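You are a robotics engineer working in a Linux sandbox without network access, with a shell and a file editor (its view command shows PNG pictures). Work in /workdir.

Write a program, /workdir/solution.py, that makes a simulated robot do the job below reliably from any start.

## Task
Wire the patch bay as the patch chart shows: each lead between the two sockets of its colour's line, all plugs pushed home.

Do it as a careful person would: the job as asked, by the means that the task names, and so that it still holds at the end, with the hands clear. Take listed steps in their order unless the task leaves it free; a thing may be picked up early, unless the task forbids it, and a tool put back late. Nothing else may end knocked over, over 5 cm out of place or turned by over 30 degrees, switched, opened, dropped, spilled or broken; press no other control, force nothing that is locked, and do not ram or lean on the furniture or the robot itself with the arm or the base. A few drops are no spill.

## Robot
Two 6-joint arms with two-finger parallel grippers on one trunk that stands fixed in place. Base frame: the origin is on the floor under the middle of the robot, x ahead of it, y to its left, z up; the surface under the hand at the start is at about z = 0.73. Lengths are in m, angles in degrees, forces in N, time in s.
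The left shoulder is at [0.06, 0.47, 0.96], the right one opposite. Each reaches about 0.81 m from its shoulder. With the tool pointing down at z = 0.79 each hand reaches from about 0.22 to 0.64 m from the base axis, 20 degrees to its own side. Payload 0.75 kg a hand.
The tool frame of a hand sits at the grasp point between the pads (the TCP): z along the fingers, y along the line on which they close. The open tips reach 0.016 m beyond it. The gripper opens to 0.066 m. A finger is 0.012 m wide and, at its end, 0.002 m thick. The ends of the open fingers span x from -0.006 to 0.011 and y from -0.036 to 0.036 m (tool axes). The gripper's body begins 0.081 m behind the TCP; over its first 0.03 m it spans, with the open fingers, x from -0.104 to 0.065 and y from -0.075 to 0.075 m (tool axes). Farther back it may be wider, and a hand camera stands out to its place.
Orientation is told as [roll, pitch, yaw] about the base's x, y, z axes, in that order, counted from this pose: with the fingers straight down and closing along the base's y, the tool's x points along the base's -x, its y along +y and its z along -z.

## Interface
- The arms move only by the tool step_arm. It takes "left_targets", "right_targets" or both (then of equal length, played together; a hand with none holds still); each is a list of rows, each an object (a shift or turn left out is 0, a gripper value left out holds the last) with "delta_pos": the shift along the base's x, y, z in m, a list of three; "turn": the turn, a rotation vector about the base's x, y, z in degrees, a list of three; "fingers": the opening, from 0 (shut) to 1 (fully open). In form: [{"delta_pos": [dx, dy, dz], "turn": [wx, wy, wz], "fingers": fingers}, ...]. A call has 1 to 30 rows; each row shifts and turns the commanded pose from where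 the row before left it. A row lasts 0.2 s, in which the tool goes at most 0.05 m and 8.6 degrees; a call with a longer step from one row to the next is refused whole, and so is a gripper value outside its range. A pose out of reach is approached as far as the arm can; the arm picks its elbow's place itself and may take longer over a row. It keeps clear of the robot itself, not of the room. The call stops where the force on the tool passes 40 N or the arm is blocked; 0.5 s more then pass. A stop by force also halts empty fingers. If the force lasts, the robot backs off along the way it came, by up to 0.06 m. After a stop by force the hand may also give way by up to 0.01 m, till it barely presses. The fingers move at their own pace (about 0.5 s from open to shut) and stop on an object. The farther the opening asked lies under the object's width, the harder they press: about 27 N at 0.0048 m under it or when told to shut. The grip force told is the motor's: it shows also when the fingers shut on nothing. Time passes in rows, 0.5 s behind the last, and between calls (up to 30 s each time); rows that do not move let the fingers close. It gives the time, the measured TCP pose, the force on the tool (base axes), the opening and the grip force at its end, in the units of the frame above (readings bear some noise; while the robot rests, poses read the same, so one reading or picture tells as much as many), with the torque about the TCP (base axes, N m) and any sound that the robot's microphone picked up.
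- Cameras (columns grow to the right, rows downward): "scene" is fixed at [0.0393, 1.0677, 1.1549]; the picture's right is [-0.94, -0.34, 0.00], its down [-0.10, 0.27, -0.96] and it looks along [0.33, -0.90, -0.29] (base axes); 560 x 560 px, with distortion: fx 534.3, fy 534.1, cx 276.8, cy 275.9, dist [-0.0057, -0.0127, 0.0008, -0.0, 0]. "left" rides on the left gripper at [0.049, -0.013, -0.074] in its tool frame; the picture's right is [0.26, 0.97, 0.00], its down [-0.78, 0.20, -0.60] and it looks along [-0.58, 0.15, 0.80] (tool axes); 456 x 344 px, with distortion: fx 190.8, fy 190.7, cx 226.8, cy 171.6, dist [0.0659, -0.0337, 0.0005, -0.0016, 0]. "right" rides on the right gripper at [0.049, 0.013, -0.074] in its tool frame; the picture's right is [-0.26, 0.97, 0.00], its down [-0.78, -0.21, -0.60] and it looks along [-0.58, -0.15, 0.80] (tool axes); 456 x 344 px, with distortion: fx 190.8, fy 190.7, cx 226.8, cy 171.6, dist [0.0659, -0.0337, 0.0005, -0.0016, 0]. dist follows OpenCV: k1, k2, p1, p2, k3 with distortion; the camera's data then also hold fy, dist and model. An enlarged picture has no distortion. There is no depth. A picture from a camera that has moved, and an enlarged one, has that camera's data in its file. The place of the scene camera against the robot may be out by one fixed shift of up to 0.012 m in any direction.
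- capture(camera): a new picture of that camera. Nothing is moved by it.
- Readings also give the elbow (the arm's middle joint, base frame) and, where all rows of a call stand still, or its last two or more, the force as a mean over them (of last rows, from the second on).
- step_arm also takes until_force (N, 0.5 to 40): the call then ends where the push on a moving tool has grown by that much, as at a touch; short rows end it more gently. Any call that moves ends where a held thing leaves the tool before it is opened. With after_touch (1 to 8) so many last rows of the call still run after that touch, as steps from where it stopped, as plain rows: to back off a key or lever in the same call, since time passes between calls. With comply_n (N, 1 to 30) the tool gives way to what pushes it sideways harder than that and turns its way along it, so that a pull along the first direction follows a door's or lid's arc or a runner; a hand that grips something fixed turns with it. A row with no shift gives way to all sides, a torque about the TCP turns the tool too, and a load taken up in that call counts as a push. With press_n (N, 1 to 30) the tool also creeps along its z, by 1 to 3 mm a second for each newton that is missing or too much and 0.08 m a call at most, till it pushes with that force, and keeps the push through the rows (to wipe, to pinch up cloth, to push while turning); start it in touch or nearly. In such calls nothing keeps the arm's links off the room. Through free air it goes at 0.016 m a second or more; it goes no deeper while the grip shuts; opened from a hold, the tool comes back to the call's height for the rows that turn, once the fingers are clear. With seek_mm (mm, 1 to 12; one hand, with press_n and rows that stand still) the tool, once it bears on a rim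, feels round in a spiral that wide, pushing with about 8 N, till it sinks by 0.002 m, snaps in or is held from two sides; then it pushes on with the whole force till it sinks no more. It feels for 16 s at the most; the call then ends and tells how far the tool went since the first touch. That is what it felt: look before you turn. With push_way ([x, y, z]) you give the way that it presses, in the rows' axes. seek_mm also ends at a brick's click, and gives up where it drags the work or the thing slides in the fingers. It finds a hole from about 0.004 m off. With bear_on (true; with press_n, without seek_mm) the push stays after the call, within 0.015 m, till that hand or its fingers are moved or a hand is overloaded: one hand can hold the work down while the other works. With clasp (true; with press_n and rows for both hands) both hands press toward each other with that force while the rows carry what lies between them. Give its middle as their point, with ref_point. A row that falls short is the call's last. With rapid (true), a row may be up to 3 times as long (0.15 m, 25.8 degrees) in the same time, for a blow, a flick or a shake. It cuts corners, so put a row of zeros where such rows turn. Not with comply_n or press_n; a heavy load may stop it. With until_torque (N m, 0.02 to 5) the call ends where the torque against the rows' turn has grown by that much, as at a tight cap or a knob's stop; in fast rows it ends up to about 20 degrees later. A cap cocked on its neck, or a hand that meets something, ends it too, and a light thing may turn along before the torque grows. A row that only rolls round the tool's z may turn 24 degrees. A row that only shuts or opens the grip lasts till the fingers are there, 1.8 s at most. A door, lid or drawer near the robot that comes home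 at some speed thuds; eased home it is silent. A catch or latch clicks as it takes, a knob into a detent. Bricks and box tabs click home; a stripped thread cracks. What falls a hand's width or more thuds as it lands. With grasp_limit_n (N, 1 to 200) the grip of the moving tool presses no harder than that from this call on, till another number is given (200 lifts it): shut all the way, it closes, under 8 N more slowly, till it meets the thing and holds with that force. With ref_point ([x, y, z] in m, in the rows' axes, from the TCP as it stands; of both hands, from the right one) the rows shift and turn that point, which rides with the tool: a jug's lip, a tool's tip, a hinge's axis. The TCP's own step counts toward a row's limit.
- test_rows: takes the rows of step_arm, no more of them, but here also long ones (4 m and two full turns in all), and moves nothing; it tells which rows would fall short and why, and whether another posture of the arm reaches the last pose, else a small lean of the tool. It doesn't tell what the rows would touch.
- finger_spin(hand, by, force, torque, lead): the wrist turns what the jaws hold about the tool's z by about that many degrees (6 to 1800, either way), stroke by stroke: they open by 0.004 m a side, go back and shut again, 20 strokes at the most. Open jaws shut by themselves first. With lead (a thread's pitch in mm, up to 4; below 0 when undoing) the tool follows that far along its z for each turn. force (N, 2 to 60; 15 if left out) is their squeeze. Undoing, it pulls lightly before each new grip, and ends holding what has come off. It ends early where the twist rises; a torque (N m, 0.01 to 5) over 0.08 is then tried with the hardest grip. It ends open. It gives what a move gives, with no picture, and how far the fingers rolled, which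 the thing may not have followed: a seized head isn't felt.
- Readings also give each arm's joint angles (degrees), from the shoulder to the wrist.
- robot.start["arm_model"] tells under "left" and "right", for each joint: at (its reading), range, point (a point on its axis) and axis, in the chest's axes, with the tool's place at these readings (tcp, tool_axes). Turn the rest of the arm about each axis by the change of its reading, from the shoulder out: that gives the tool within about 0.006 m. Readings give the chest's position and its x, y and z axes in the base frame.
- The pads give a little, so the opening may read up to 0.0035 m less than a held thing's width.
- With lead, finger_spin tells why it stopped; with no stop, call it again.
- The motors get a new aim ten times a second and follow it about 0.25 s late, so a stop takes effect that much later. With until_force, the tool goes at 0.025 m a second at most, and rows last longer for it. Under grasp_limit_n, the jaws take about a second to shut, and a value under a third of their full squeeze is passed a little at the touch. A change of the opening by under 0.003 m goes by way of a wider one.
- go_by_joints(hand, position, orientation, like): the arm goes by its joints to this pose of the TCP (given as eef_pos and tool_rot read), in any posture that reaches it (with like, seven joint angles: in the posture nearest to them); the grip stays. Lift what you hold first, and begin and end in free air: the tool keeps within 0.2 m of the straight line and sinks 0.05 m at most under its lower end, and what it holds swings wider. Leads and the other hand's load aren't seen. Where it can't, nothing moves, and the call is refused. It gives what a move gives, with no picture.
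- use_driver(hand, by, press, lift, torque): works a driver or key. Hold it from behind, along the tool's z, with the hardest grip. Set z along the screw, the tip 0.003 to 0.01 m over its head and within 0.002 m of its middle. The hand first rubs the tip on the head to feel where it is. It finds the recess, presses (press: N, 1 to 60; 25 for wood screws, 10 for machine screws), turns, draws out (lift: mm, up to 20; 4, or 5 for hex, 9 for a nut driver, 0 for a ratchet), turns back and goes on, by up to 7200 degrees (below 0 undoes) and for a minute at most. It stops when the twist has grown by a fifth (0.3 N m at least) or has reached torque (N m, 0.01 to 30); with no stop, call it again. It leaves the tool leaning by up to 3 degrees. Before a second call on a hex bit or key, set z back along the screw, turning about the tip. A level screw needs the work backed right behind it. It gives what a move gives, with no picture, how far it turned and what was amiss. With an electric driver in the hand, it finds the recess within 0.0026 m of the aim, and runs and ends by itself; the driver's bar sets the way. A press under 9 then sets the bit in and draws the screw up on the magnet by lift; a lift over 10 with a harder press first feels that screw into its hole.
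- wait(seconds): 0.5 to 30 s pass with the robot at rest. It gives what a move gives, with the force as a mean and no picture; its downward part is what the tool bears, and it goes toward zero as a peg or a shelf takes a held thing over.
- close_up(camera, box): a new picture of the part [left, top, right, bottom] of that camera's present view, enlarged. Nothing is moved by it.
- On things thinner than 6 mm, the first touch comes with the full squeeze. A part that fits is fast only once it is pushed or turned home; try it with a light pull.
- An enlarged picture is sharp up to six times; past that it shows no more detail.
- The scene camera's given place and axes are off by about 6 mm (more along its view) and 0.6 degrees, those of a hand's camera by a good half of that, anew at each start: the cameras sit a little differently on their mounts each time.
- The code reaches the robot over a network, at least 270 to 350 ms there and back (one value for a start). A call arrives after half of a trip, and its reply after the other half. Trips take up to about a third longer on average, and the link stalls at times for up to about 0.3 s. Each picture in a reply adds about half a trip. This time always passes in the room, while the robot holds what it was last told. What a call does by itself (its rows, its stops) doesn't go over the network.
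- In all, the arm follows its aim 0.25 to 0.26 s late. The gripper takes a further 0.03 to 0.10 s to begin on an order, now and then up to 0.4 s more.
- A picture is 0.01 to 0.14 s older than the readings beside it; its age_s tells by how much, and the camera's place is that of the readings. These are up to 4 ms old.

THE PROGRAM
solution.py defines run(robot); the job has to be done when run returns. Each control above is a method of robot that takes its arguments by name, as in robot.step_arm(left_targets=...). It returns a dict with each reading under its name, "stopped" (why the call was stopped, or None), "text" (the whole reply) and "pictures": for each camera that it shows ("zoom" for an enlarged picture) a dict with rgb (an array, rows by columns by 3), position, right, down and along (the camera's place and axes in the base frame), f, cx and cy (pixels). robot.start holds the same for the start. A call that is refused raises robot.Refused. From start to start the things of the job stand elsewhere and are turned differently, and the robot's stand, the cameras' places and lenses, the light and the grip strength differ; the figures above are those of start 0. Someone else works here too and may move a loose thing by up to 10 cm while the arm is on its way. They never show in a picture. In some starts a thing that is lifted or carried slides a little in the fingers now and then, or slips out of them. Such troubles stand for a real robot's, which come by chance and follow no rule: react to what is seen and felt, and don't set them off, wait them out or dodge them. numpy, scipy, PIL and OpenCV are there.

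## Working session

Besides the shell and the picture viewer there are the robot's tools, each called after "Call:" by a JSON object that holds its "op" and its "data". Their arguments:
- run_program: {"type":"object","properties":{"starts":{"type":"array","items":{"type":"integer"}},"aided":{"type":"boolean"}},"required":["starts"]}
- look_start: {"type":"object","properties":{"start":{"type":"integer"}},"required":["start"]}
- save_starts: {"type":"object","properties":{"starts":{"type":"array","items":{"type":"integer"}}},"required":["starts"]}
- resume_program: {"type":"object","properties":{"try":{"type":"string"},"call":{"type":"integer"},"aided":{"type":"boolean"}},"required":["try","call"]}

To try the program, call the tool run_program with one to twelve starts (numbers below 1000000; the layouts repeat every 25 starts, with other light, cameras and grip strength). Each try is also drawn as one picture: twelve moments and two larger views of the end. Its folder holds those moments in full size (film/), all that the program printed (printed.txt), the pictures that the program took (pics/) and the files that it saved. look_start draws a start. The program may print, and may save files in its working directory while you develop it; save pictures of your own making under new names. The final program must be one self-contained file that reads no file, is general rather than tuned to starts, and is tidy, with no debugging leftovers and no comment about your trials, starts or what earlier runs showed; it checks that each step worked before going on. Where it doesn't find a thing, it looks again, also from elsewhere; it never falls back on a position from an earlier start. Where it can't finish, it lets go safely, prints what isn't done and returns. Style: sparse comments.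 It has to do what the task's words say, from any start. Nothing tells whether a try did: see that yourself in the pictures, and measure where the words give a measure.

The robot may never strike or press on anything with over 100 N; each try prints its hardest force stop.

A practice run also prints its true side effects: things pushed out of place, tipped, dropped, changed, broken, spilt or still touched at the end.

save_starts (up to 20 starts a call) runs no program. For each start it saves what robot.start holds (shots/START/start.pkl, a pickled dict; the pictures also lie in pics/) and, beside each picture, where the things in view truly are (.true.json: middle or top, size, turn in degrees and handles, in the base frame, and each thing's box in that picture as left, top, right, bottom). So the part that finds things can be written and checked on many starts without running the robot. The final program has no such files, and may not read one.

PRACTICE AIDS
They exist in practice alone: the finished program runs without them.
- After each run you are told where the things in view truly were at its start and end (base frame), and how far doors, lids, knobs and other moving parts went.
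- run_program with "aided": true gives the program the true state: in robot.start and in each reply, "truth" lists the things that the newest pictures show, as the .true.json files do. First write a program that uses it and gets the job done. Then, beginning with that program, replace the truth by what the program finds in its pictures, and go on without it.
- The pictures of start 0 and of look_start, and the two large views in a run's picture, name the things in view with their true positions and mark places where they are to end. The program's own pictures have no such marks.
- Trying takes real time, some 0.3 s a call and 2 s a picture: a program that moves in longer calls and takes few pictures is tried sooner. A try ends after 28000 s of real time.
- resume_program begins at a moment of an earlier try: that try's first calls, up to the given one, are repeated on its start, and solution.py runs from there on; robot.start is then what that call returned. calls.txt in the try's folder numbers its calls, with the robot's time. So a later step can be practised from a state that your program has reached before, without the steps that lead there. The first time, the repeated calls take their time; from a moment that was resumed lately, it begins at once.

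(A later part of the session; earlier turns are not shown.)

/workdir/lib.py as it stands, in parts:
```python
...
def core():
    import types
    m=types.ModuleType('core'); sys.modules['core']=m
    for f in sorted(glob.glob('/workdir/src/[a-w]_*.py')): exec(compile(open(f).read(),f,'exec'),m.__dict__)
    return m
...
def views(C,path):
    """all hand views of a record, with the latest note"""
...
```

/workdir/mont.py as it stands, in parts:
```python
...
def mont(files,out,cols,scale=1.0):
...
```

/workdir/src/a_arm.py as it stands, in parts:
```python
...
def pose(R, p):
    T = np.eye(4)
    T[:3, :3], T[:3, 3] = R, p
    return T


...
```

View /workdir/v/a.png

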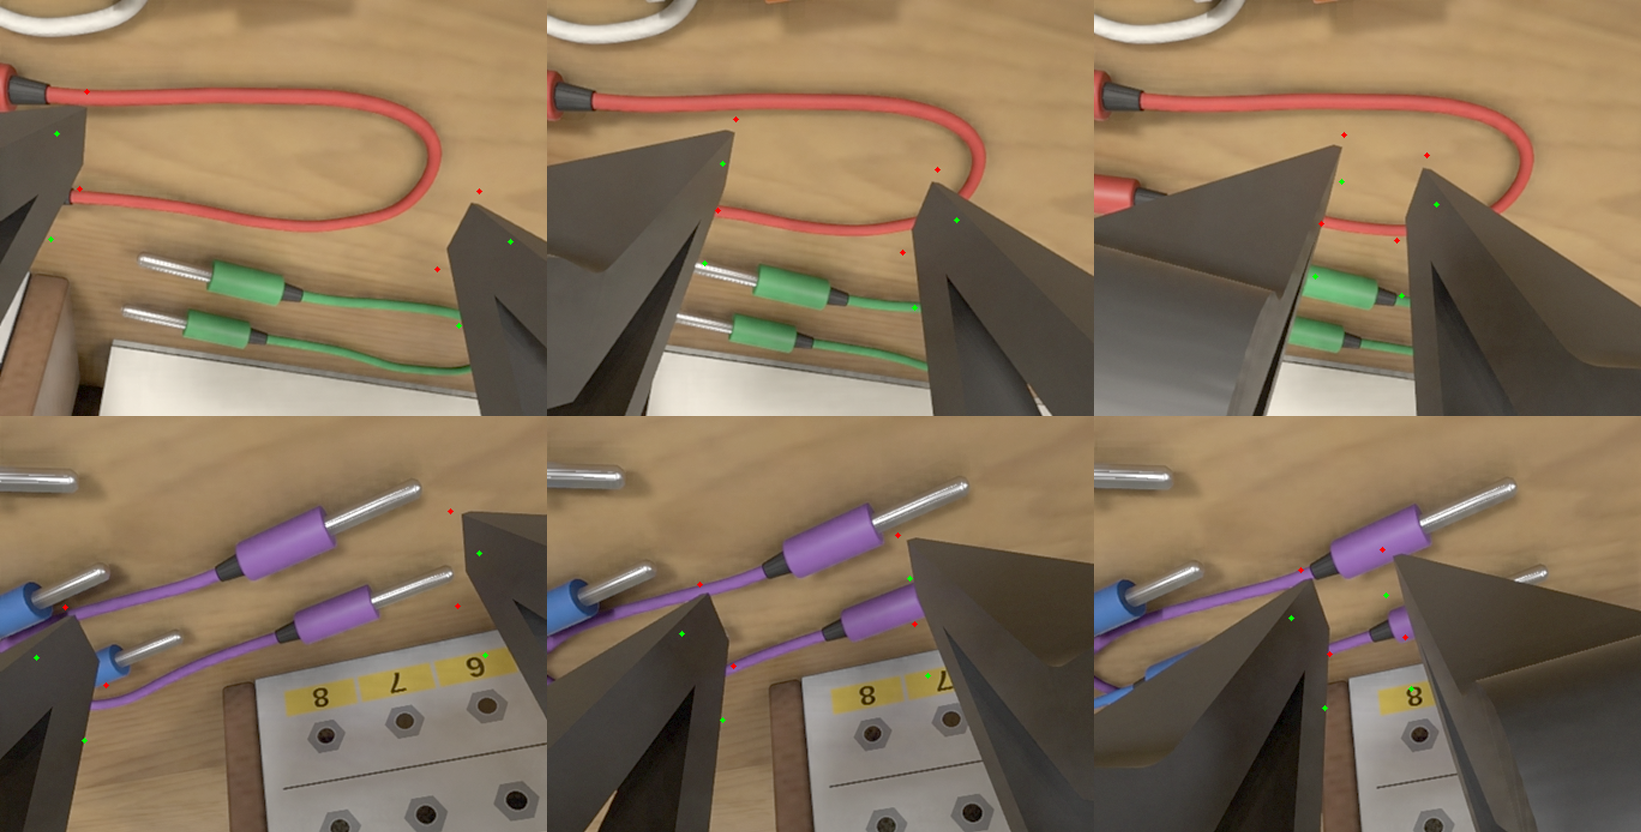

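```bash
cd /workdir && ls && cat mk.sh && cat src/a_arm.py
```

```text
__pycache__
an1.py
an2.py
an3.py
an4.py
an5.py
an6.py
an7.py
dyn.pkl
fr.pkl
lib.py
mk.sh
mont.py
pics
plot.py
pnp.pkl
runs
shots
solution.py
src
start0
t1.py
t2.py
t3.py
t4.py
t5.py
v
#!/bin/bash
cd /workdir; cat src/[a-w]_*.py src/dev_rec.py src/$1.py > solution.py; python3 -m py_compile solution.py && echo built
"""Wires a patch bay as its chart shows: lower row first, then the upper row."""
import itertools

import cv2
import numpy as np
from scipy.optimize import least_squares
from scipy.spatial.transform import Rotation

X, Y, Z = np.eye(3)
DEG = np.pi / 180
TABLE = 0.73
OPEN = 0.066
DOWN = np.diag([-1.0, 1.0, -1.0])


class Trouble(Exception):
    """A step did not work."""


def unit(v):
    return v / np.linalg.norm(v, axis=-1, keepdims=True)


def rot(v):
    return cv2.Rodrigues(np.asarray(v, float))[0]


def rotvec(R):
    return Rotation.from_matrix(R).as_rotvec()


def pose(R, p):
    T = np.eye(4)
    T[:3, :3], T[:3, 3] = R, p
    return T


def inv(T):
    return pose(T[:3, :3].T, -T[:3, :3].T @ T[:3, 3])


def apply(T, p):
    return np.asarray(p) @ T[:3, :3].T + T[:3, 3]


def shifted(T, d):
    return pose(T[:3, :3], T[:3, 3] + d)


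def aimed(yaw=0.0, pitch=0.0, roll=0.0):
    """Tool facing yaw, its fingers swung forward by pitch and to the left by roll (degrees)."""
    return rot(Z * yaw * DEG) @ rot(X * roll * DEG) @ rot(-Y * pitch * DEG) @ DOWN


def heading(v):
    return np.arctan2(v[1], v[0]) / DEG


# ---------------------------------------------------------------- arms

class Arm:
    """Kinematics of one arm, the errors of its readings, and its motion."""

    JOINTS = [0, 1, 3, 4, 5, 6]
    PLAY = np.array([0.27, 0.58, 0.40, 0.20, 0.17, 0.10]) * DEG
    # Spread of the errors: joint zeros, bending under weight, turn and shift of the camera.
    SPREAD = np.r_[np.array([1, 0.7, 0.7, 2.5, 1.5, 2.5]) * DEG, np.array([1, 1.5, 4, 4]) * DEG,
                   [0.35 * DEG] * 3, [0.003] * 3]

    def __init__(self, rig, side):
        self.rig, self.side = rig, side
        self.sign = 1 if side == "left" else -1
        model = rig.state["arm_model"][side]
        chest = np.array(rig.state["chest position"])
        self.axes = unit(np.array(model["axis"])[self.JOINTS])
        self.points = np.array(model["point"])[self.JOINTS] + chest
        self.at = np.array(model["at"])[self.JOINTS] * DEG
        self.limits = np.array(model["range"])[self.JOINTS] * DEG
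        self.home = pose(rot(rotvec(np.array(model["tool_axes"]).T)), model["tcp"] + chest)
        self.wrist = apply(inv(self.home), self.points[4])
        self.shoulder = self.points[1]
        picture = rig.state["pictures"][side]
        self.lens = {k: v for k, v in picture.items() if k != "rgb"}
        self.size = picture["rgb"].shape[1::-1]
        self.mount = inv(self.home) @ camera_pose(picture)
        self.errors = np.zeros(len(self.SPREAD))
        self.play = np.zeros(6)
        self.q = self.at.copy()

    def read(self, name):
        return np.array(self.rig.state[f"{self.side}_{name}"])

    def chain(self, q):
        """Joint axes, points on them and the tool's pose."""
        R, t = np.eye(3), np.zeros(3)
        axes, points = np.empty((6, 3)), np.empty((6, 3))
        for j, (a, p) in enumerate(zip(self.axes, self.points)):
            axes[j], points[j] = R @ a, R @ p + t
            R = R @ rot(a * (q[j] - self.at[j]))
            t = points[j] - R @ p
        return axes, points, pose(R, t) @ self.home

    def fk(self, q):
        return self.chain(q)[2]

    def levers(self, q):
        axes, points, T = self.chain(q)
        r = apply(T, [0, 0, -0.12]) - points
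        return r[:, 0] * axes[:, 1] - r[:, 1] * axes[:, 0]

    def bend(self, levers, errors):
        return errors[:6] + np.r_[0, errors[6:10], 0] * levers

    def true(self, q):
        return self.fk(q + self.bend(self.levers(q), self.errors))

    @property
    def tool(self):
        return self.true(self.q)

    def eye(self, errors=None):
        """The camera's pose in the tool frame."""
        e = self.errors if errors is None else errors
        return pose(self.mount[:3, :3] @ rot(e[10:13]), self.mount[:3, 3] + e[13:16])

    def ik(self, T):
        """Joint angles with the elbow up and the wrist bent down, or None."""
        w = apply(T, self.wrist) - self.shoulder
        upper, fore = self.points[2] - self.shoulder, self.points[4] - self.points[2]
        a, b, c = (np.linalg.norm(v) for v in (upper, fore, w))
        if not abs(a - b) + 0.02 < c < a + b - 1e-4:
            return None
        out = np.cross(self.axes[1], Z)
        rise = np.arctan2(w[2], np.hypot(*w[:2]))
        d1 = np.arctan2(upper[2], upper @ out) - rise - np.arccos((a * a + c * c - b * b) / (2 * a * c))
        d2 = np.arctan2(fore[2], fore @ out) - rise + np.arccos((b * b + c * c - a * a) / (2 * b * c)) - d1
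        q = self.at + [(heading(w) - heading(out)) * DEG * self.axes[0][2], d1, d2, 0, 0, 0]
        q[3:5] = 0
        axes, _, straight = self.chain(q)
        ahead, side = straight[:3, 2], axes[4]
        z = T[:3, 2]
        q[4] = np.arccos(np.clip(ahead @ z, -1, 1))
        hinge = np.cross(ahead, z)
        q[3] = np.arctan2(np.cross(side, hinge) @ axes[3], side @ hinge)
        axes, _, near = self.chain(q)
        q[5] += np.arctan2(np.cross(near[:3, 0], T[:3, 0]) @ axes[5], near[:3, 0] @ T[:3, 0])
        return self.refine((q + np.pi) % (2 * np.pi) - np.pi, T, 1)

    def refine(self, q, T, steps=3):
        for _ in range(steps):
            axes, points, now = self.chain(q)
            J = np.c_[np.cross(axes, now[:3, 3] - points), 0.2 * axes].T
            miss = np.r_[T[:3, 3] - now[:3, 3], 0.2 * rotvec(T[:3, :3] @ now[:3, :3].T)]
            q = q + np.linalg.solve(J.T @ J + 1e-7 * np.eye(6), J.T @ miss)
        return q

    def solve(self, T):
        """Joint readings at which the tool truly has this pose, or None."""
        q = self.ik(T)
        if q is None:
            return None
        return q - self.bend(self.levers(q - self.errors[:6]), self.errors)

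    def margin(self, T):
        """Degrees left to the nearest joint stop or singular posture."""
        q = self.solve(T)
        if q is None:
            return -90.0
        room = np.minimum(q - self.limits[:, 0], self.limits[:, 1] - q) / DEG
        return min(room.min() - 3, (q[2] / DEG - 30) / 2, q[4] / DEG - 10, 100 - abs(q[3]) / DEG)

    def update(self):
        R = Rotation.from_euler("xyz", self.read("tool_rot"), degrees=True).as_matrix() @ DOWN
        q = self.read("joint angles")[self.JOINTS] * DEG
        self.q = self.refine(q, pose(R, self.read("eef_pos")), 2)

    def plan(self, targets, step, turn):
        """Joint readings, row by row, along straight lines through the targets."""
        path = [self.q]
        for T in targets:
            q0, q1 = path[-1], self.solve(T)
            if q1 is None:
                raise Trouble(f"the {self.side} hand cannot reach {T[:3, 3].round(3)}")
            A, B = self.fk(q0), self.fk(q1)
            angle = max(np.linalg.norm(rotvec(B[:3, :3] @ A[:3, :3].T)), 0.7 * np.abs(q1 - q0).max()) / DEG
            n = int(max(np.linalg.norm(B[:3, 3] - A[:3, 3]) / step, angle / turn)) + 1
            for t in np.arange(1, n + 1) / n:
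                q = q0 + t * (q1 - q0)
                if angle < 60:
                    R = rot(t * rotvec(B[:3, :3] @ A[:3, :3].T)) @ A[:3, :3]
                else:
                    R = self.fk(q)[:3, :3]
                line = self.ik(pose(R, A[:3, 3] + t * (B[:3, 3] - A[:3, 3])))
                good = line is not None and line[2] > 24 * DEG and np.abs(line - q).max() < 60 * DEG
                path.append(line if good else q)
        return path

    def rows(self, path):
        """Rows that lead the joints along a path, taking up their friction play as they reverse."""
        play, rows = self.play, []
        last = self.fk(path[0] + play)
        for q0, q1 in zip(path, path[1:]):
            play = np.clip(play + 8 * (q1 - q0), -self.PLAY, self.PLAY)
            T = self.fk(q1 + play)
            shift, turn = T[:3, 3] - last[:3, 3], rotvec(T[:3, :3] @ last[:3, :3].T) / DEG
            n = int(max(np.linalg.norm(shift) / 0.049, np.linalg.norm(turn) / 8.5)) + 1
            rows += [{"delta_pos": (shift / n).tolist(), "turn": (turn / n).tolist()} for _ in range(n)]
            last = T
        return rows, play

    def send(self, rows, **options):
        for k in range(0, len(rows), 30):
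            reply = self.rig.call("step_arm", **{self.side + "_targets": rows[k:k + 30]}, **options)
            if reply["stopped"]:
                break
        return reply

    def move(self, *targets, step=0.035, turn=7.5, fingers=None, **options):
        path = self.plan(targets, step, turn)
        rows, play = self.rows(path)
        if fingers is not None:
            rows[0]["fingers"] = min(fingers / OPEN, 1.0)
        reply = self.send(rows, **options)
        self.play = np.clip(play + path[-1] - self.q, -self.PLAY, self.PLAY)
        if np.abs(path[-1] - path[0]).max() > 5 * DEG:
            self.play = play
        return reply

    def grip(self, width):
        return self.send([{"fingers": min(width / OPEN, 1.0)}])


# ---------------------------------------------------------------- pictures

def camera_pose(picture):
    R = np.array([picture["right"], picture["down"], picture["along"]]).T
    return pose(rot(rotvec(R)), picture["position"])


class View:
    """A picture of a hand camera, with the arm's posture when it was taken."""

    def __init__(self, arm, picture):
        self.arm, self.rgb, self.lens = arm, picture["rgb"], picture
        self.q = arm.q
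        self.opening = float(arm.read("opening"))
        self.levers = arm.levers(self.q)
        self.swing = inv(arm.fk(self.q) @ arm.mount) @ camera_pose(picture)
        self.place()

    def place(self):
        self.tool = self.arm.true(self.q)
        self.in_tool = self.arm.eye() @ self.swing
        self.pose = self.tool @ self.in_tool

    def project(self, points, camera=None):
        return pixels(self.lens, apply(inv(self.pose if camera is None else camera), points))

    def rays(self, px):
        """Directions in the camera's frame."""
        lens = self.lens
        K = np.array([[lens["f"], 0, lens["cx"]], [0, lens.get("fy", lens["f"]), lens["cy"]], [0, 0, 1]])
        xy = cv2.undistortPoints(np.reshape(px, (-1, 1, 2)).astype(float), K, lens.get("dist"))[:, 0]
        return unit(np.c_[xy, np.ones(len(xy))])

    def inside(self, px, margin=0):
        h, w = self.rgb.shape[:2]
        return ((px >= margin) & (px <= [w - 1 - margin, h - 1 - margin])).all(-1)


def pixels(lens, c):
    z = np.maximum(c[..., 2], 1e-3)
    x, y = c[..., 0] / z, c[..., 1] / z
    if lens.get("dist") is not None:
        k1, k2, p1, p2, k3 = lens["dist"]
        r2 = np.minimum(x * x + y * y, 3.0)
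        g = 1 + r2 * (k1 + r2 * (k2 + r2 * k3))
        x, y = x * g + 2 * p1 * x * y + p2 * (r2 + 2 * x * x), y * g + p1 * (r2 + 2 * y * y) + 2 * p2 * x * y
    return np.stack([lens["f"] * x + lens["cx"], lens.get("fy", lens["f"]) * y + lens["cy"]], -1)


def sample(image, px):
    px = np.asarray(px, np.float32)
    grid = px.reshape(-1, px.shape[-2], 2)
    out = cv2.remap(image, grid[..., 0], grid[..., 1], cv2.INTER_LINEAR, borderMode=cv2.BORDER_REPLICATE)
    return out.reshape(px.shape[:-1] + image.shape[2:])


class Rig:
    """The robot and its latest readings."""

    def __init__(self, robot):
        self.robot, self.state = robot, dict(robot.start)
        self.arms = [Arm(self, "left"), Arm(self, "right")]

    def call(self, name, **arguments):
        reply = getattr(self.robot, name)(**arguments)
        if "left_eef_pos" in reply:
            self.state.update(reply)
            for arm in self.arms:
                arm.update()
        return reply

    def look(self, arm, points=None, border=8):
        """The whole view, or a close-up round these points."""
        if points is None:
            return View(arm, self.call("capture", camera=arm.side)["pictures"][arm.side])
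        px = pixels(arm.lens, apply(inv(arm.tool @ arm.eye()), points))
        size = np.array(arm.size)
        low, high = np.clip(px.min(0) - border, 0, size), np.clip(px.max(0) + border, 0, size)
        span = size * np.clip(((high - low) / size).max(), 1 / 6, 1)
        corner = np.clip((low + high - span) / 2, 0, size - span)
        box = [int(round(v)) for v in (*corner, *(corner + span))]
        return View(arm, self.call("close_up", camera=arm.side, box=box)["pictures"]["zoom"])
```

```bash
cd /workdir && cat src/dev_rec.py src/x_survey.py lib.py mont.py; cat t5.py; ls runs runs/007_start1 shots/0
```

```text
# ---------------------------------------------------------------- development recorder
import pickle as _pickle, time as _time
class Recorder:
    def __init__(self, robot, name='rec.pkl'):
        self._r=robot; self.start=robot.start; self.Refused=robot.Refused; self.n=0
        self.f=open(name,'wb'); self._put('start',{},robot.start); self.t0=_time.time()
    def _put(self,name,args,r):
        r=dict(r)
        if 'pictures' in r:
            r['pictures']={k:{**{a:b for a,b in p.items() if a!='rgb'},'png':cv2.imencode('.png',p['rgb'])[1].tobytes()} for k,p in r['pictures'].items()}
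        _pickle.dump((name,args,r),self.f); self.f.flush()
    def note(self,tag,**kw):
        _pickle.dump(('note',tag,kw),self.f); self.f.flush()
    def __getattr__(self,name):
        def f(**kw):
            r=getattr(self._r,name)(**kw); self.n+=1
            self._put(name,kw,r)
            extra=[l for l in r['text'].split('\n') if not l.startswith(('left_','right_','chest','time','taken','truth')) and 'allow' not in l and 'of its own' not in l]
            if extra or r['stopped']: print(f'   [{self.n} t={r.get("time")}] {name}',r['stopped'],extra)
            return r
        return f
def run(robot):
    robot=Recorder(robot); rig=Rig(robot); L,R=rig.arms
    park=lambda a:pose(aimed(0,10),[0.33,0.33*a.sign,1.0])
    L.move(park(L)); R.move(park(R))
    for a in (L,R):
        s=a.sign
        for tag,T in (('tabA',pose(aimed(0,20),[0.36,0.27*s,0.95])),('tabB',pose(aimed(-90*s,10),[0.38,0.27*s,0.93])),('tabC',pose(aimed(0,15),[0.36,0.08*s,0.93]))):
            a.move(T); robot.note(tag,side=a.side,T=T); print(tag,(a.tool-T)[:3,3].round(4),a.margin(T))
            rig.look(a)
            if tag=='tabC':
                for box in ([0,0,228,172],[228,0,456,172],[114,60,342,232]): rig.call('close_up',camera=a.side,box=box)
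        T=pose(aimed(0,50),[0.34,0.03*s,0.88]); a.move(T); robot.note('bay',side=a.side,T=T); print('bay',(a.tool-T)[:3,3].round(4),a.margin(T))
        rig.look(a); rig.call('close_up',camera=a.side,box=[76,0,380,228])
        if s>0:
            T=pose(aimed(0,62),[0.36,0.33,0.99]); a.move(T); robot.note('chart',side=a.side,T=T); print('chart',(a.tool-T)[:3,3].round(4),a.margin(T))
            rig.look(a); rig.call('close_up',camera=a.side,box=[76,0,380,228])
        T=pose(aimed(0,20),[0.33,0.12*s,0.82]); a.move(T)
        for w in (0.066,0.034,0.014):
            a.grip(w); robot.note('tips',side=a.side); rig.call('close_up',camera=a.side,box=[138,80,318,216])
        a.grip(0.066)
        for k in range(4):
            T=shifted(T,np.array([[6,0,3],[0,5,-5],[-5,-4,0],[2,2,2]][k])/1000)
            o=[]
            for i in range(4):
                a.move(T); o.append(((a.tool-T)[:3,3]*1000).round(1).tolist()+[round(np.linalg.norm(rotvec(a.tool[:3,:3]@T[:3,:3].T))/DEG,1)])
            print(o)
        o=[]
        for i in range(4):
            a.send([{}]); o.append(((a.tool-T)[:3,3]*1000).round(1).tolist())
        print('zero',o)
        a.move(park(a))
import pickle,cv2,numpy as np,glob,sys
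np.set_printoptions(precision=4,suppress=True,linewidth=170)
def load(path):
    out=[]
    with open(path,'rb') as f:
        while True:
            try: e=pickle.load(f)
            except Exception: break
            if e[0]!='note':
                for p in e[2].get('pictures',{}).values(): p['rgb']=cv2.imdecode(np.frombuffer(p.pop('png'),'u1'),1)
            out.append(e)
    return out
def core():
    import types
    m=types.ModuleType('core'); sys.modules['core']=m
    for f in sorted(glob.glob('/workdir/src/[a-w]_*.py')): exec(compile(open(f).read(),f,'exec'),m.__dict__)
    return m
class Fake:
    def __init__(s,start): s.start=start
def views(C,path):
    """all hand views of a record, with the latest note"""
    log=load(path); rig=C.Rig(Fake(log[0][2])); out=[]; tag=None;n=0;kw={}
    for name,args,r in log[1:]:
        if name=='note': tag=args;kw=r; continue
        n+=1
        if 'left_eef_pos' in r:
            rig.state.update(r)
            for a in rig.arms: a.update()
        if name in('capture','close_up') and args['camera']!='scene':
            a=rig.arms[args['camera']=='right']; v=C.View(a,list(r['pictures'].values())[0]); v.tag=tag; v.n=n; v.kw=kw; out.append(v)
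    return rig,out
import sys,cv2,numpy as np
def mont(files,out,cols,scale=1.0):
    ims=[cv2.imread(f) if isinstance(f,str) else f for f in files]
    ims=[cv2.resize(i,None,fx=scale,fy=scale,interpolation=cv2.INTER_CUBIC if scale>1 else cv2.INTER_AREA) for i in ims]
    h=max(i.shape[0] for i in ims);w=max(i.shape[1] for i in ims)
    rows=(len(ims)+cols-1)//cols
    M=np.zeros((rows*h,cols*w,3),np.uint8)
    for k,i in enumerate(ims):
        M[k//cols*h:k//cols*h+i.shape[0],k%cols*w:k%cols*w+i.shape[1]]=i
    cv2.imwrite(out,M)
if __name__=='__main__':
    mont(sys.argv[4:],sys.argv[1],int(sys.argv[2]),float(sys.argv[3]))
from lib import *
from mont import mont
C=core()
ims=[]
for s in (2,18):
    rig,V=views(C,f'runs/007_start{s}/rec.pkl')
    for v in V:
        if v.tag=='tips' and (s==2)==(v.arm.side=='left'):
            im=(255*(v.rgb[:,:,::-1]/255.)**0.6).astype('u1').copy()
            for sy in(-1,1):
                for x in(-0.006,0.011):
                    for z in(0.016,0):
                        p=v.project(np.array([x,sy*v.opening/2,z]),v.in_tool);cv2.circle(im,tuple(p.astype(int).tolist()),2,(0,0,255) if z else (0,255,0),-1)
            ims.append(im)
mont(ims,'v/a.png',3,1.2)
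runs:
002_start1
004_start0
005_start0
005_start13
005_start4
006_start0
006_start13
006_start4
007_start1
007_start11
007_start12
007_start15
007_start18
007_start2
007_start20
007_start23
007_start3
007_start5
007_start7
007_start9

runs/007_start1:
calls.txt
film
film.png
pics
printed.txt
rec.pkl
solution.py

shots/0:
pics
start.pkl
```

View /workdir/start0/pics/000_scene.png

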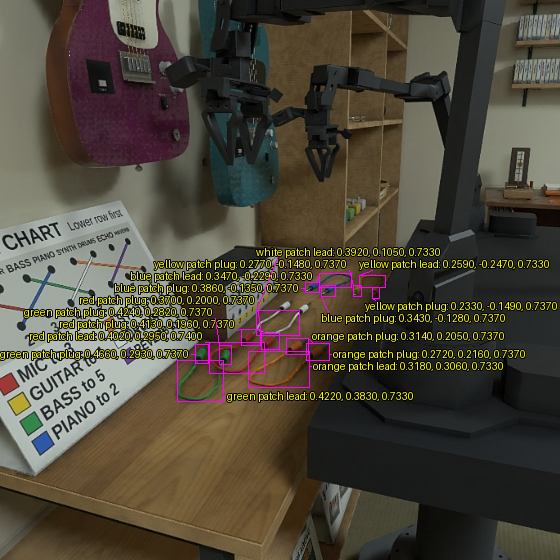

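```bash
cd /workdir && cat > t6.py <<'E'
from lib import *
from mont import mont
C=core()
rig,V=views(C,'runs/007_start2/rec.pkl')
for v in V: print(v.n,v.tag,v.arm.side,v.rgb.shape,round(v.lens['f'],1))
ims=[v.rgb[:,:,::-1].copy() for v in V if v.arm.side=='left' and v.tag in('tabA','tabB','bay','chart')]
mont(ims,'v/a.png',3,1.0)
E
python3 t6.py; cat shots/0/pics/*scene*.true.json | head -60; ls shots/0/pics
```

```text
4 tabA left (344, 456, 3) 190.8
6 tabB left (344, 456, 3) 190.8
8 tabC left (344, 456, 3) 190.8
9 tabC left (347, 456, 3) 371.9
10 tabC left (347, 456, 3) 359.7
11 tabC left (347, 456, 3) 388.9
13 bay left (344, 456, 3) 190.8
14 bay left (347, 456, 3) 293.6
16 chart left (344, 456, 3) 190.8
17 chart left (347, 456, 3) 293.6
20 tips left (347, 456, 3) 489.9
22 tips left (347, 456, 3) 489.9
24 tips left (347, 456, 3) 489.9
48 tabA right (344, 456, 3) 190.8
50 tabB right (344, 456, 3) 190.8
52 tabC right (344, 456, 3) 190.8
53 tabC right (347, 456, 3) 371.9
54 tabC right (347, 456, 3) 359.7
55 tabC right (347, 456, 3) 388.9
57 bay right (344, 456, 3) 190.8
58 bay right (347, 456, 3) 293.6
61 tips right (347, 456, 3) 489.9
63 tips right (347, 456, 3) 489.9
65 tips right (347, 456, 3) 489.9
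{"time_s": 0.0, "things": [{"name": "red patch lead", "centre": [0.402, 0.295, 0.74], "corners": [[0.373, 0.233, 0.737], [0.416, 0.229, 0.737], [0.428, 0.334, 0.749], [0.385, 0.341, 0.737]], "top_z": 0.751, "box": [209, 342, 264, 373]}, {"name": "red patch plug", "centre": [0.413, 0.196, 0.737], "size": [0.014, 0.014, 0.07], "yaw": 175.0, "tilt": 90, "foot_top_z": [0.73, 0.744], "box": [241, 329, 260, 345]}, {"name": "red patch plug", "centre": [0.37, 0.2, 0.737], "size": [0.014, 0.014, 0.07], "yaw": 175.0, "tilt": 90, "foot_top_z": [0.73, 0.744], "box": [261, 333, 279, 349]}, {"name": "yellow patch lead", "centre": [0.259, -0.247, 0.733], "corners": [[0.234, -0.182, 0.737], [0.24, -0.297, 0.732], [0.282, -0.29, 0.732], [0.278, -0.181, 0.737]], "top_z": 0.737, "box": [359, 275, 385, 287]}, {"name": "yellow patch plug", "centre": [0.233, -0.149, 0.737], "size": [0.014, 0.014, 0.07], "yaw": 2.0, "tilt": 90, "foot_top_z": [0.73, 0.744], "box": [372, 287, 379, 298]}, {"name": "yellow patch plug", "centre": [0.277, -0.148, 0.737], "size": [0.014, 0.014, 0.07], "yaw": 2.0, "tilt": 90, "foot_top_z": [0.73, 0.744], "box": [353, 285, 361, 296]}, {"name": "green patch lead", "centre": [0.422, 0.383, 0.733], "corners": [[0.396, 0.429, 0.732], [0.416, 0.314, 0.737], [0.458, 0.325, 0.737], [0.433, 0.431, 0.732]], "top_z": 0.737, "box": [177, 360, 223, 401]}, {"name": "green patch plug", "centre": [0.466, 0.293, 0.737], "size": [0.014, 0.014, 0.07], "yaw": -166.0, "tilt": 90, "foot_top_z": [0.73, 0.744], "box": [195, 344, 208, 363]}, {"name": "green patch plug", "centre": [0.424, 0.282, 0.737], "size": [0.014, 0.014, 0.07], "yaw": -166.0, "tilt": 90, "foot_top_z": [0.73, 0.744], "box": [219, 345, 231, 364]}, {"name": "blue patch lead", "centre": [0.347, -0.229, 0.733], "corners": [[0.318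, -0.268, 0.732], [0.359, -0.282, 0.732], [0.381, -0.168, 0.737], [0.337, -0.16, 0.737]], "top_z": 0.737, "box": [319, 273, 351, 287]}, {"name": "blue patch plug", "centre": [0.343, -0.128, 0.737], "size": [0.014, 0.014, 0.07], "yaw": -10.0, "tilt": 90, "foot_top_z": [0.73, 0.744], "box": [321, 285, 335, 296]}, {"name": "blue patch plug", "centre": [0.386, -0.135, 0.737], "size": [0.014, 0.014, 0.07], "yaw": -10.0, "tilt": 90, "foot_top_z": [0.73, 0.744], "box": [305, 282, 319, 292]}, {"name": "orange patch lead", "centre": [0.318, 0.306, 0.733], "corners": [[0.28, 0.248, 0.737], [0.323, 0.237, 0.737], [0.35, 0.348, 0.732], [0.309, 0.353, 0.732]], "top_z": 0.737, "box": [248, 351, 309, 387]}, {"name": "orange patch plug", "centre": [0.314, 0.205, 0.737], "size": [0.014, 0.014, 0.07], "yaw": 165.0, "tilt": 90, "foot_top_z": [0.73, 0.744], "box": [286, 338, 308, 354]}, {"name": "orange patch plug", "centre": [0.272, 0.216, 0.737], "size": [0.014, 0.014, 0.07], "yaw": 165.0, "tilt": 90, "foot_top_z": [0.73, 0.744], "box": [306, 343, 329, 360]}, {"name": "white patch lead", "centre": [0.392, 0.105, 0.733], "corners": [[0.364, 0.042, 0.737], [0.407, 0.038, 0.737], [0.418, 0.147, 0.732], [0.378, 0.154, 0.732]], "top_z": 0.737, "box": [256, 310, 299, 335]}]}000_left.json
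000_left.png
000_left.true.json
000_right.json
000_right.png
000_right.true.json
000_scene.json
000_scene.png
000_scene.true.json
```

View /workdir/v/a.png

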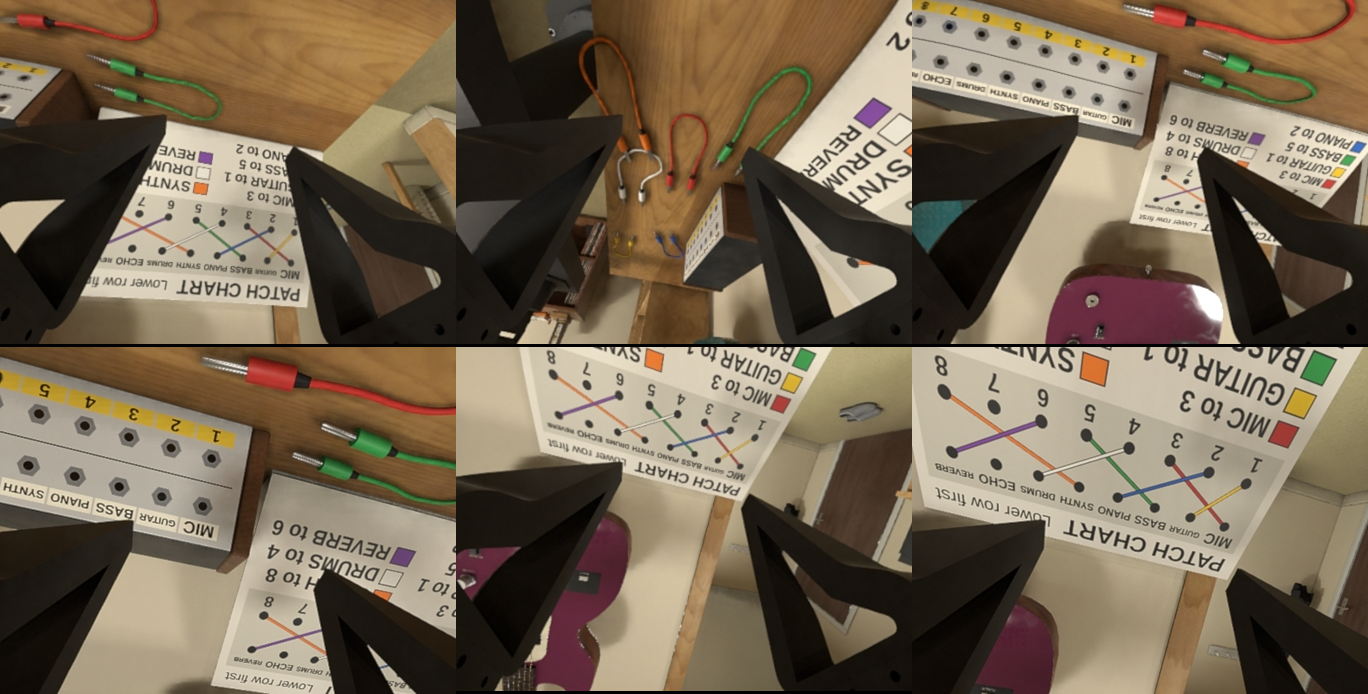

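```bash
cd /workdir && cat > src/b_grid.py <<'E'


# ---------------------------------------------------------------- rows of sockets

def dark_spots(rgb, most=90):
    """Centres of the most distinct dark, round spots."""
    grey = rgb.max(2).astype(np.float32)
    grey = np.minimum(grey / (cv2.dilate(cv2.blur(grey, (3, 3)), np.ones((25, 25))) + 25), 1)
    best = np.zeros_like(grey)
    for sigma in (2.0, 2.8, 4.0, 5.6):
        soft = cv2.GaussianBlur(grey, (0, 0), sigma)
        xx, yy, xy = (cv2.Sobel(soft, cv2.CV_32F, i, j) for i, j in ((2, 0), (0, 2), (1, 1)))
        best = np.maximum(best, sigma ** 2 * ((xx + yy) / 2 - np.hypot((xx - yy) / 2, xy)))
    best = cv2.GaussianBlur(best, (0, 0), 1.0)
    v, u = np.nonzero((best == cv2.dilate(best, np.ones((7, 7)))) & (best > 0.25 * best.max()))
    order = np.argsort(-best[v, u])[:most]
    return np.c_[u, v][order].astype(float)


def even_runs(points, least):
    """Runs of points in line whose spacing changes only as perspective changes it."""
    runs = []
    for a, p in enumerate(points):
        for b in np.argsort(np.linalg.norm(points - p, axis=1))[1:9]:
            run, step = [a, b], points[b] - p
            while np.linalg.norm(step) > 8:
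                miss = (points - points[run[-1]] - step) @ np.array([step, [-step[1], step[0]]]).T / (step @ step)
                miss = np.hypot(miss[:, 0], 2 * miss[:, 1])
                if miss.min() > 0.25:
                    break
                run.append(miss.argmin())
                step = points[run[-1]] - points[run[-2]]
            if len(run) >= least:
                runs.append(run)
    return runs


def find_grids(view):
    """Patterns of two rows of eight spots, as pixels: lower row first, columns from the left."""
    spots = dark_spots(view.rgb)
    rays = view.rays(spots)
    flat = rays[:, :2] / rays[:, 2:] * view.lens["f"]
    world = rays @ view.pose[:3, :3].T
    runs = [r for r in even_runs(flat, 8) if len(r) == 8 and np.cross(world[r[0]], world[r[-1]])[2] < 0]
    model = np.array([[c, r] for r in range(2) for c in range(8)], float)
    grids = []
    for lower, upper in itertools.permutations(runs, 2):
        if set(lower) & set(upper) or (world[upper, 2] < world[lower, 2]).any():
            continue
        H = cv2.findHomography(model, flat[lower + upper])[0]
        if H is not None:
            fitted = cv2.perspectiveTransform(model[None], H)[0]
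            miss = np.linalg.norm(fitted - flat[lower + upper], axis=1).max()
            if miss < 2.5:
                grids.append((miss, spots[lower + upper]))
    return [grid for _, grid in sorted(grids, key=lambda g: g[0])]
E
cat > t7.py <<'E'
from lib import *
from mont import mont
import time
C=core()
ims=[]
for s in (1,2,3,5,7,9,11,12,15,18,20,23):
    rig,V=views(C,f'runs/007_start{s}/rec.pkl'); o=[]
    for v in V:
        if v.tag in('bay','chart'):
            t=time.time(); g=C.find_grids(v); o.append((v.tag[0],len(g)))
            if v.lens['f']<200 and len(ims)<12 and not g:
                im=v.rgb[:,:,::-1].copy()
                for p in C.dark_spots(v.rgb): cv2.circle(im,tuple(p.astype(int).tolist()),2,(0,0,255),-1)
                ims.append(im)
    print(s,o,round(time.time()-t,2))
mont(ims,'v/a.png',3,1.0)
E
python3 t7.py
```

```text
1 [('b', 1), ('b', 0), ('c', 1), ('c', 1), ('b', 1), ('b', 1)] 0.06
2 [('b', 1), ('b', 0), ('c', 1), ('c', 1), ('b', 1), ('b', 1)] 0.08
3 [('b', 1), ('b', 1), ('c', 1), ('c', 0), ('b', 0), ('b', 0)] 0.05
5 [('b', 0), ('b', 0), ('c', 1), ('c', 1), ('b', 1), ('b', 0)] 0.08
7 [('b', 0), ('b', 0), ('c', 1), ('c', 0), ('b', 0), ('b', 0)] 0.05
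9 [('b', 1), ('b', 0), ('c', 1), ('c', 1), ('b', 1), ('b', 1)] 0.05
11 [('b', 1), ('b', 1), ('c', 1), ('c', 1), ('b', 1), ('b', 0)] 0.07
12 [('b', 1), ('b', 0), ('c', 1), ('c', 1), ('b', 1), ('b', 1)] 0.06
15 [('b', 0), ('b', 0), ('c', 1), ('c', 1), ('b', 1), ('b', 0)] 0.08
18 [('b', 1), ('b', 1), ('c', 0), ('c', 0), ('b', 1), ('b', 1)] 0.07
20 [('b', 1), ('b', 1), ('c', 1), ('c', 1), ('b', 1), ('b', 1)] 0.07
23 [('b', 1), ('b', 0), ('c', 1), ('c', 1), ('b', 1), ('b', 1)] 0.05
```

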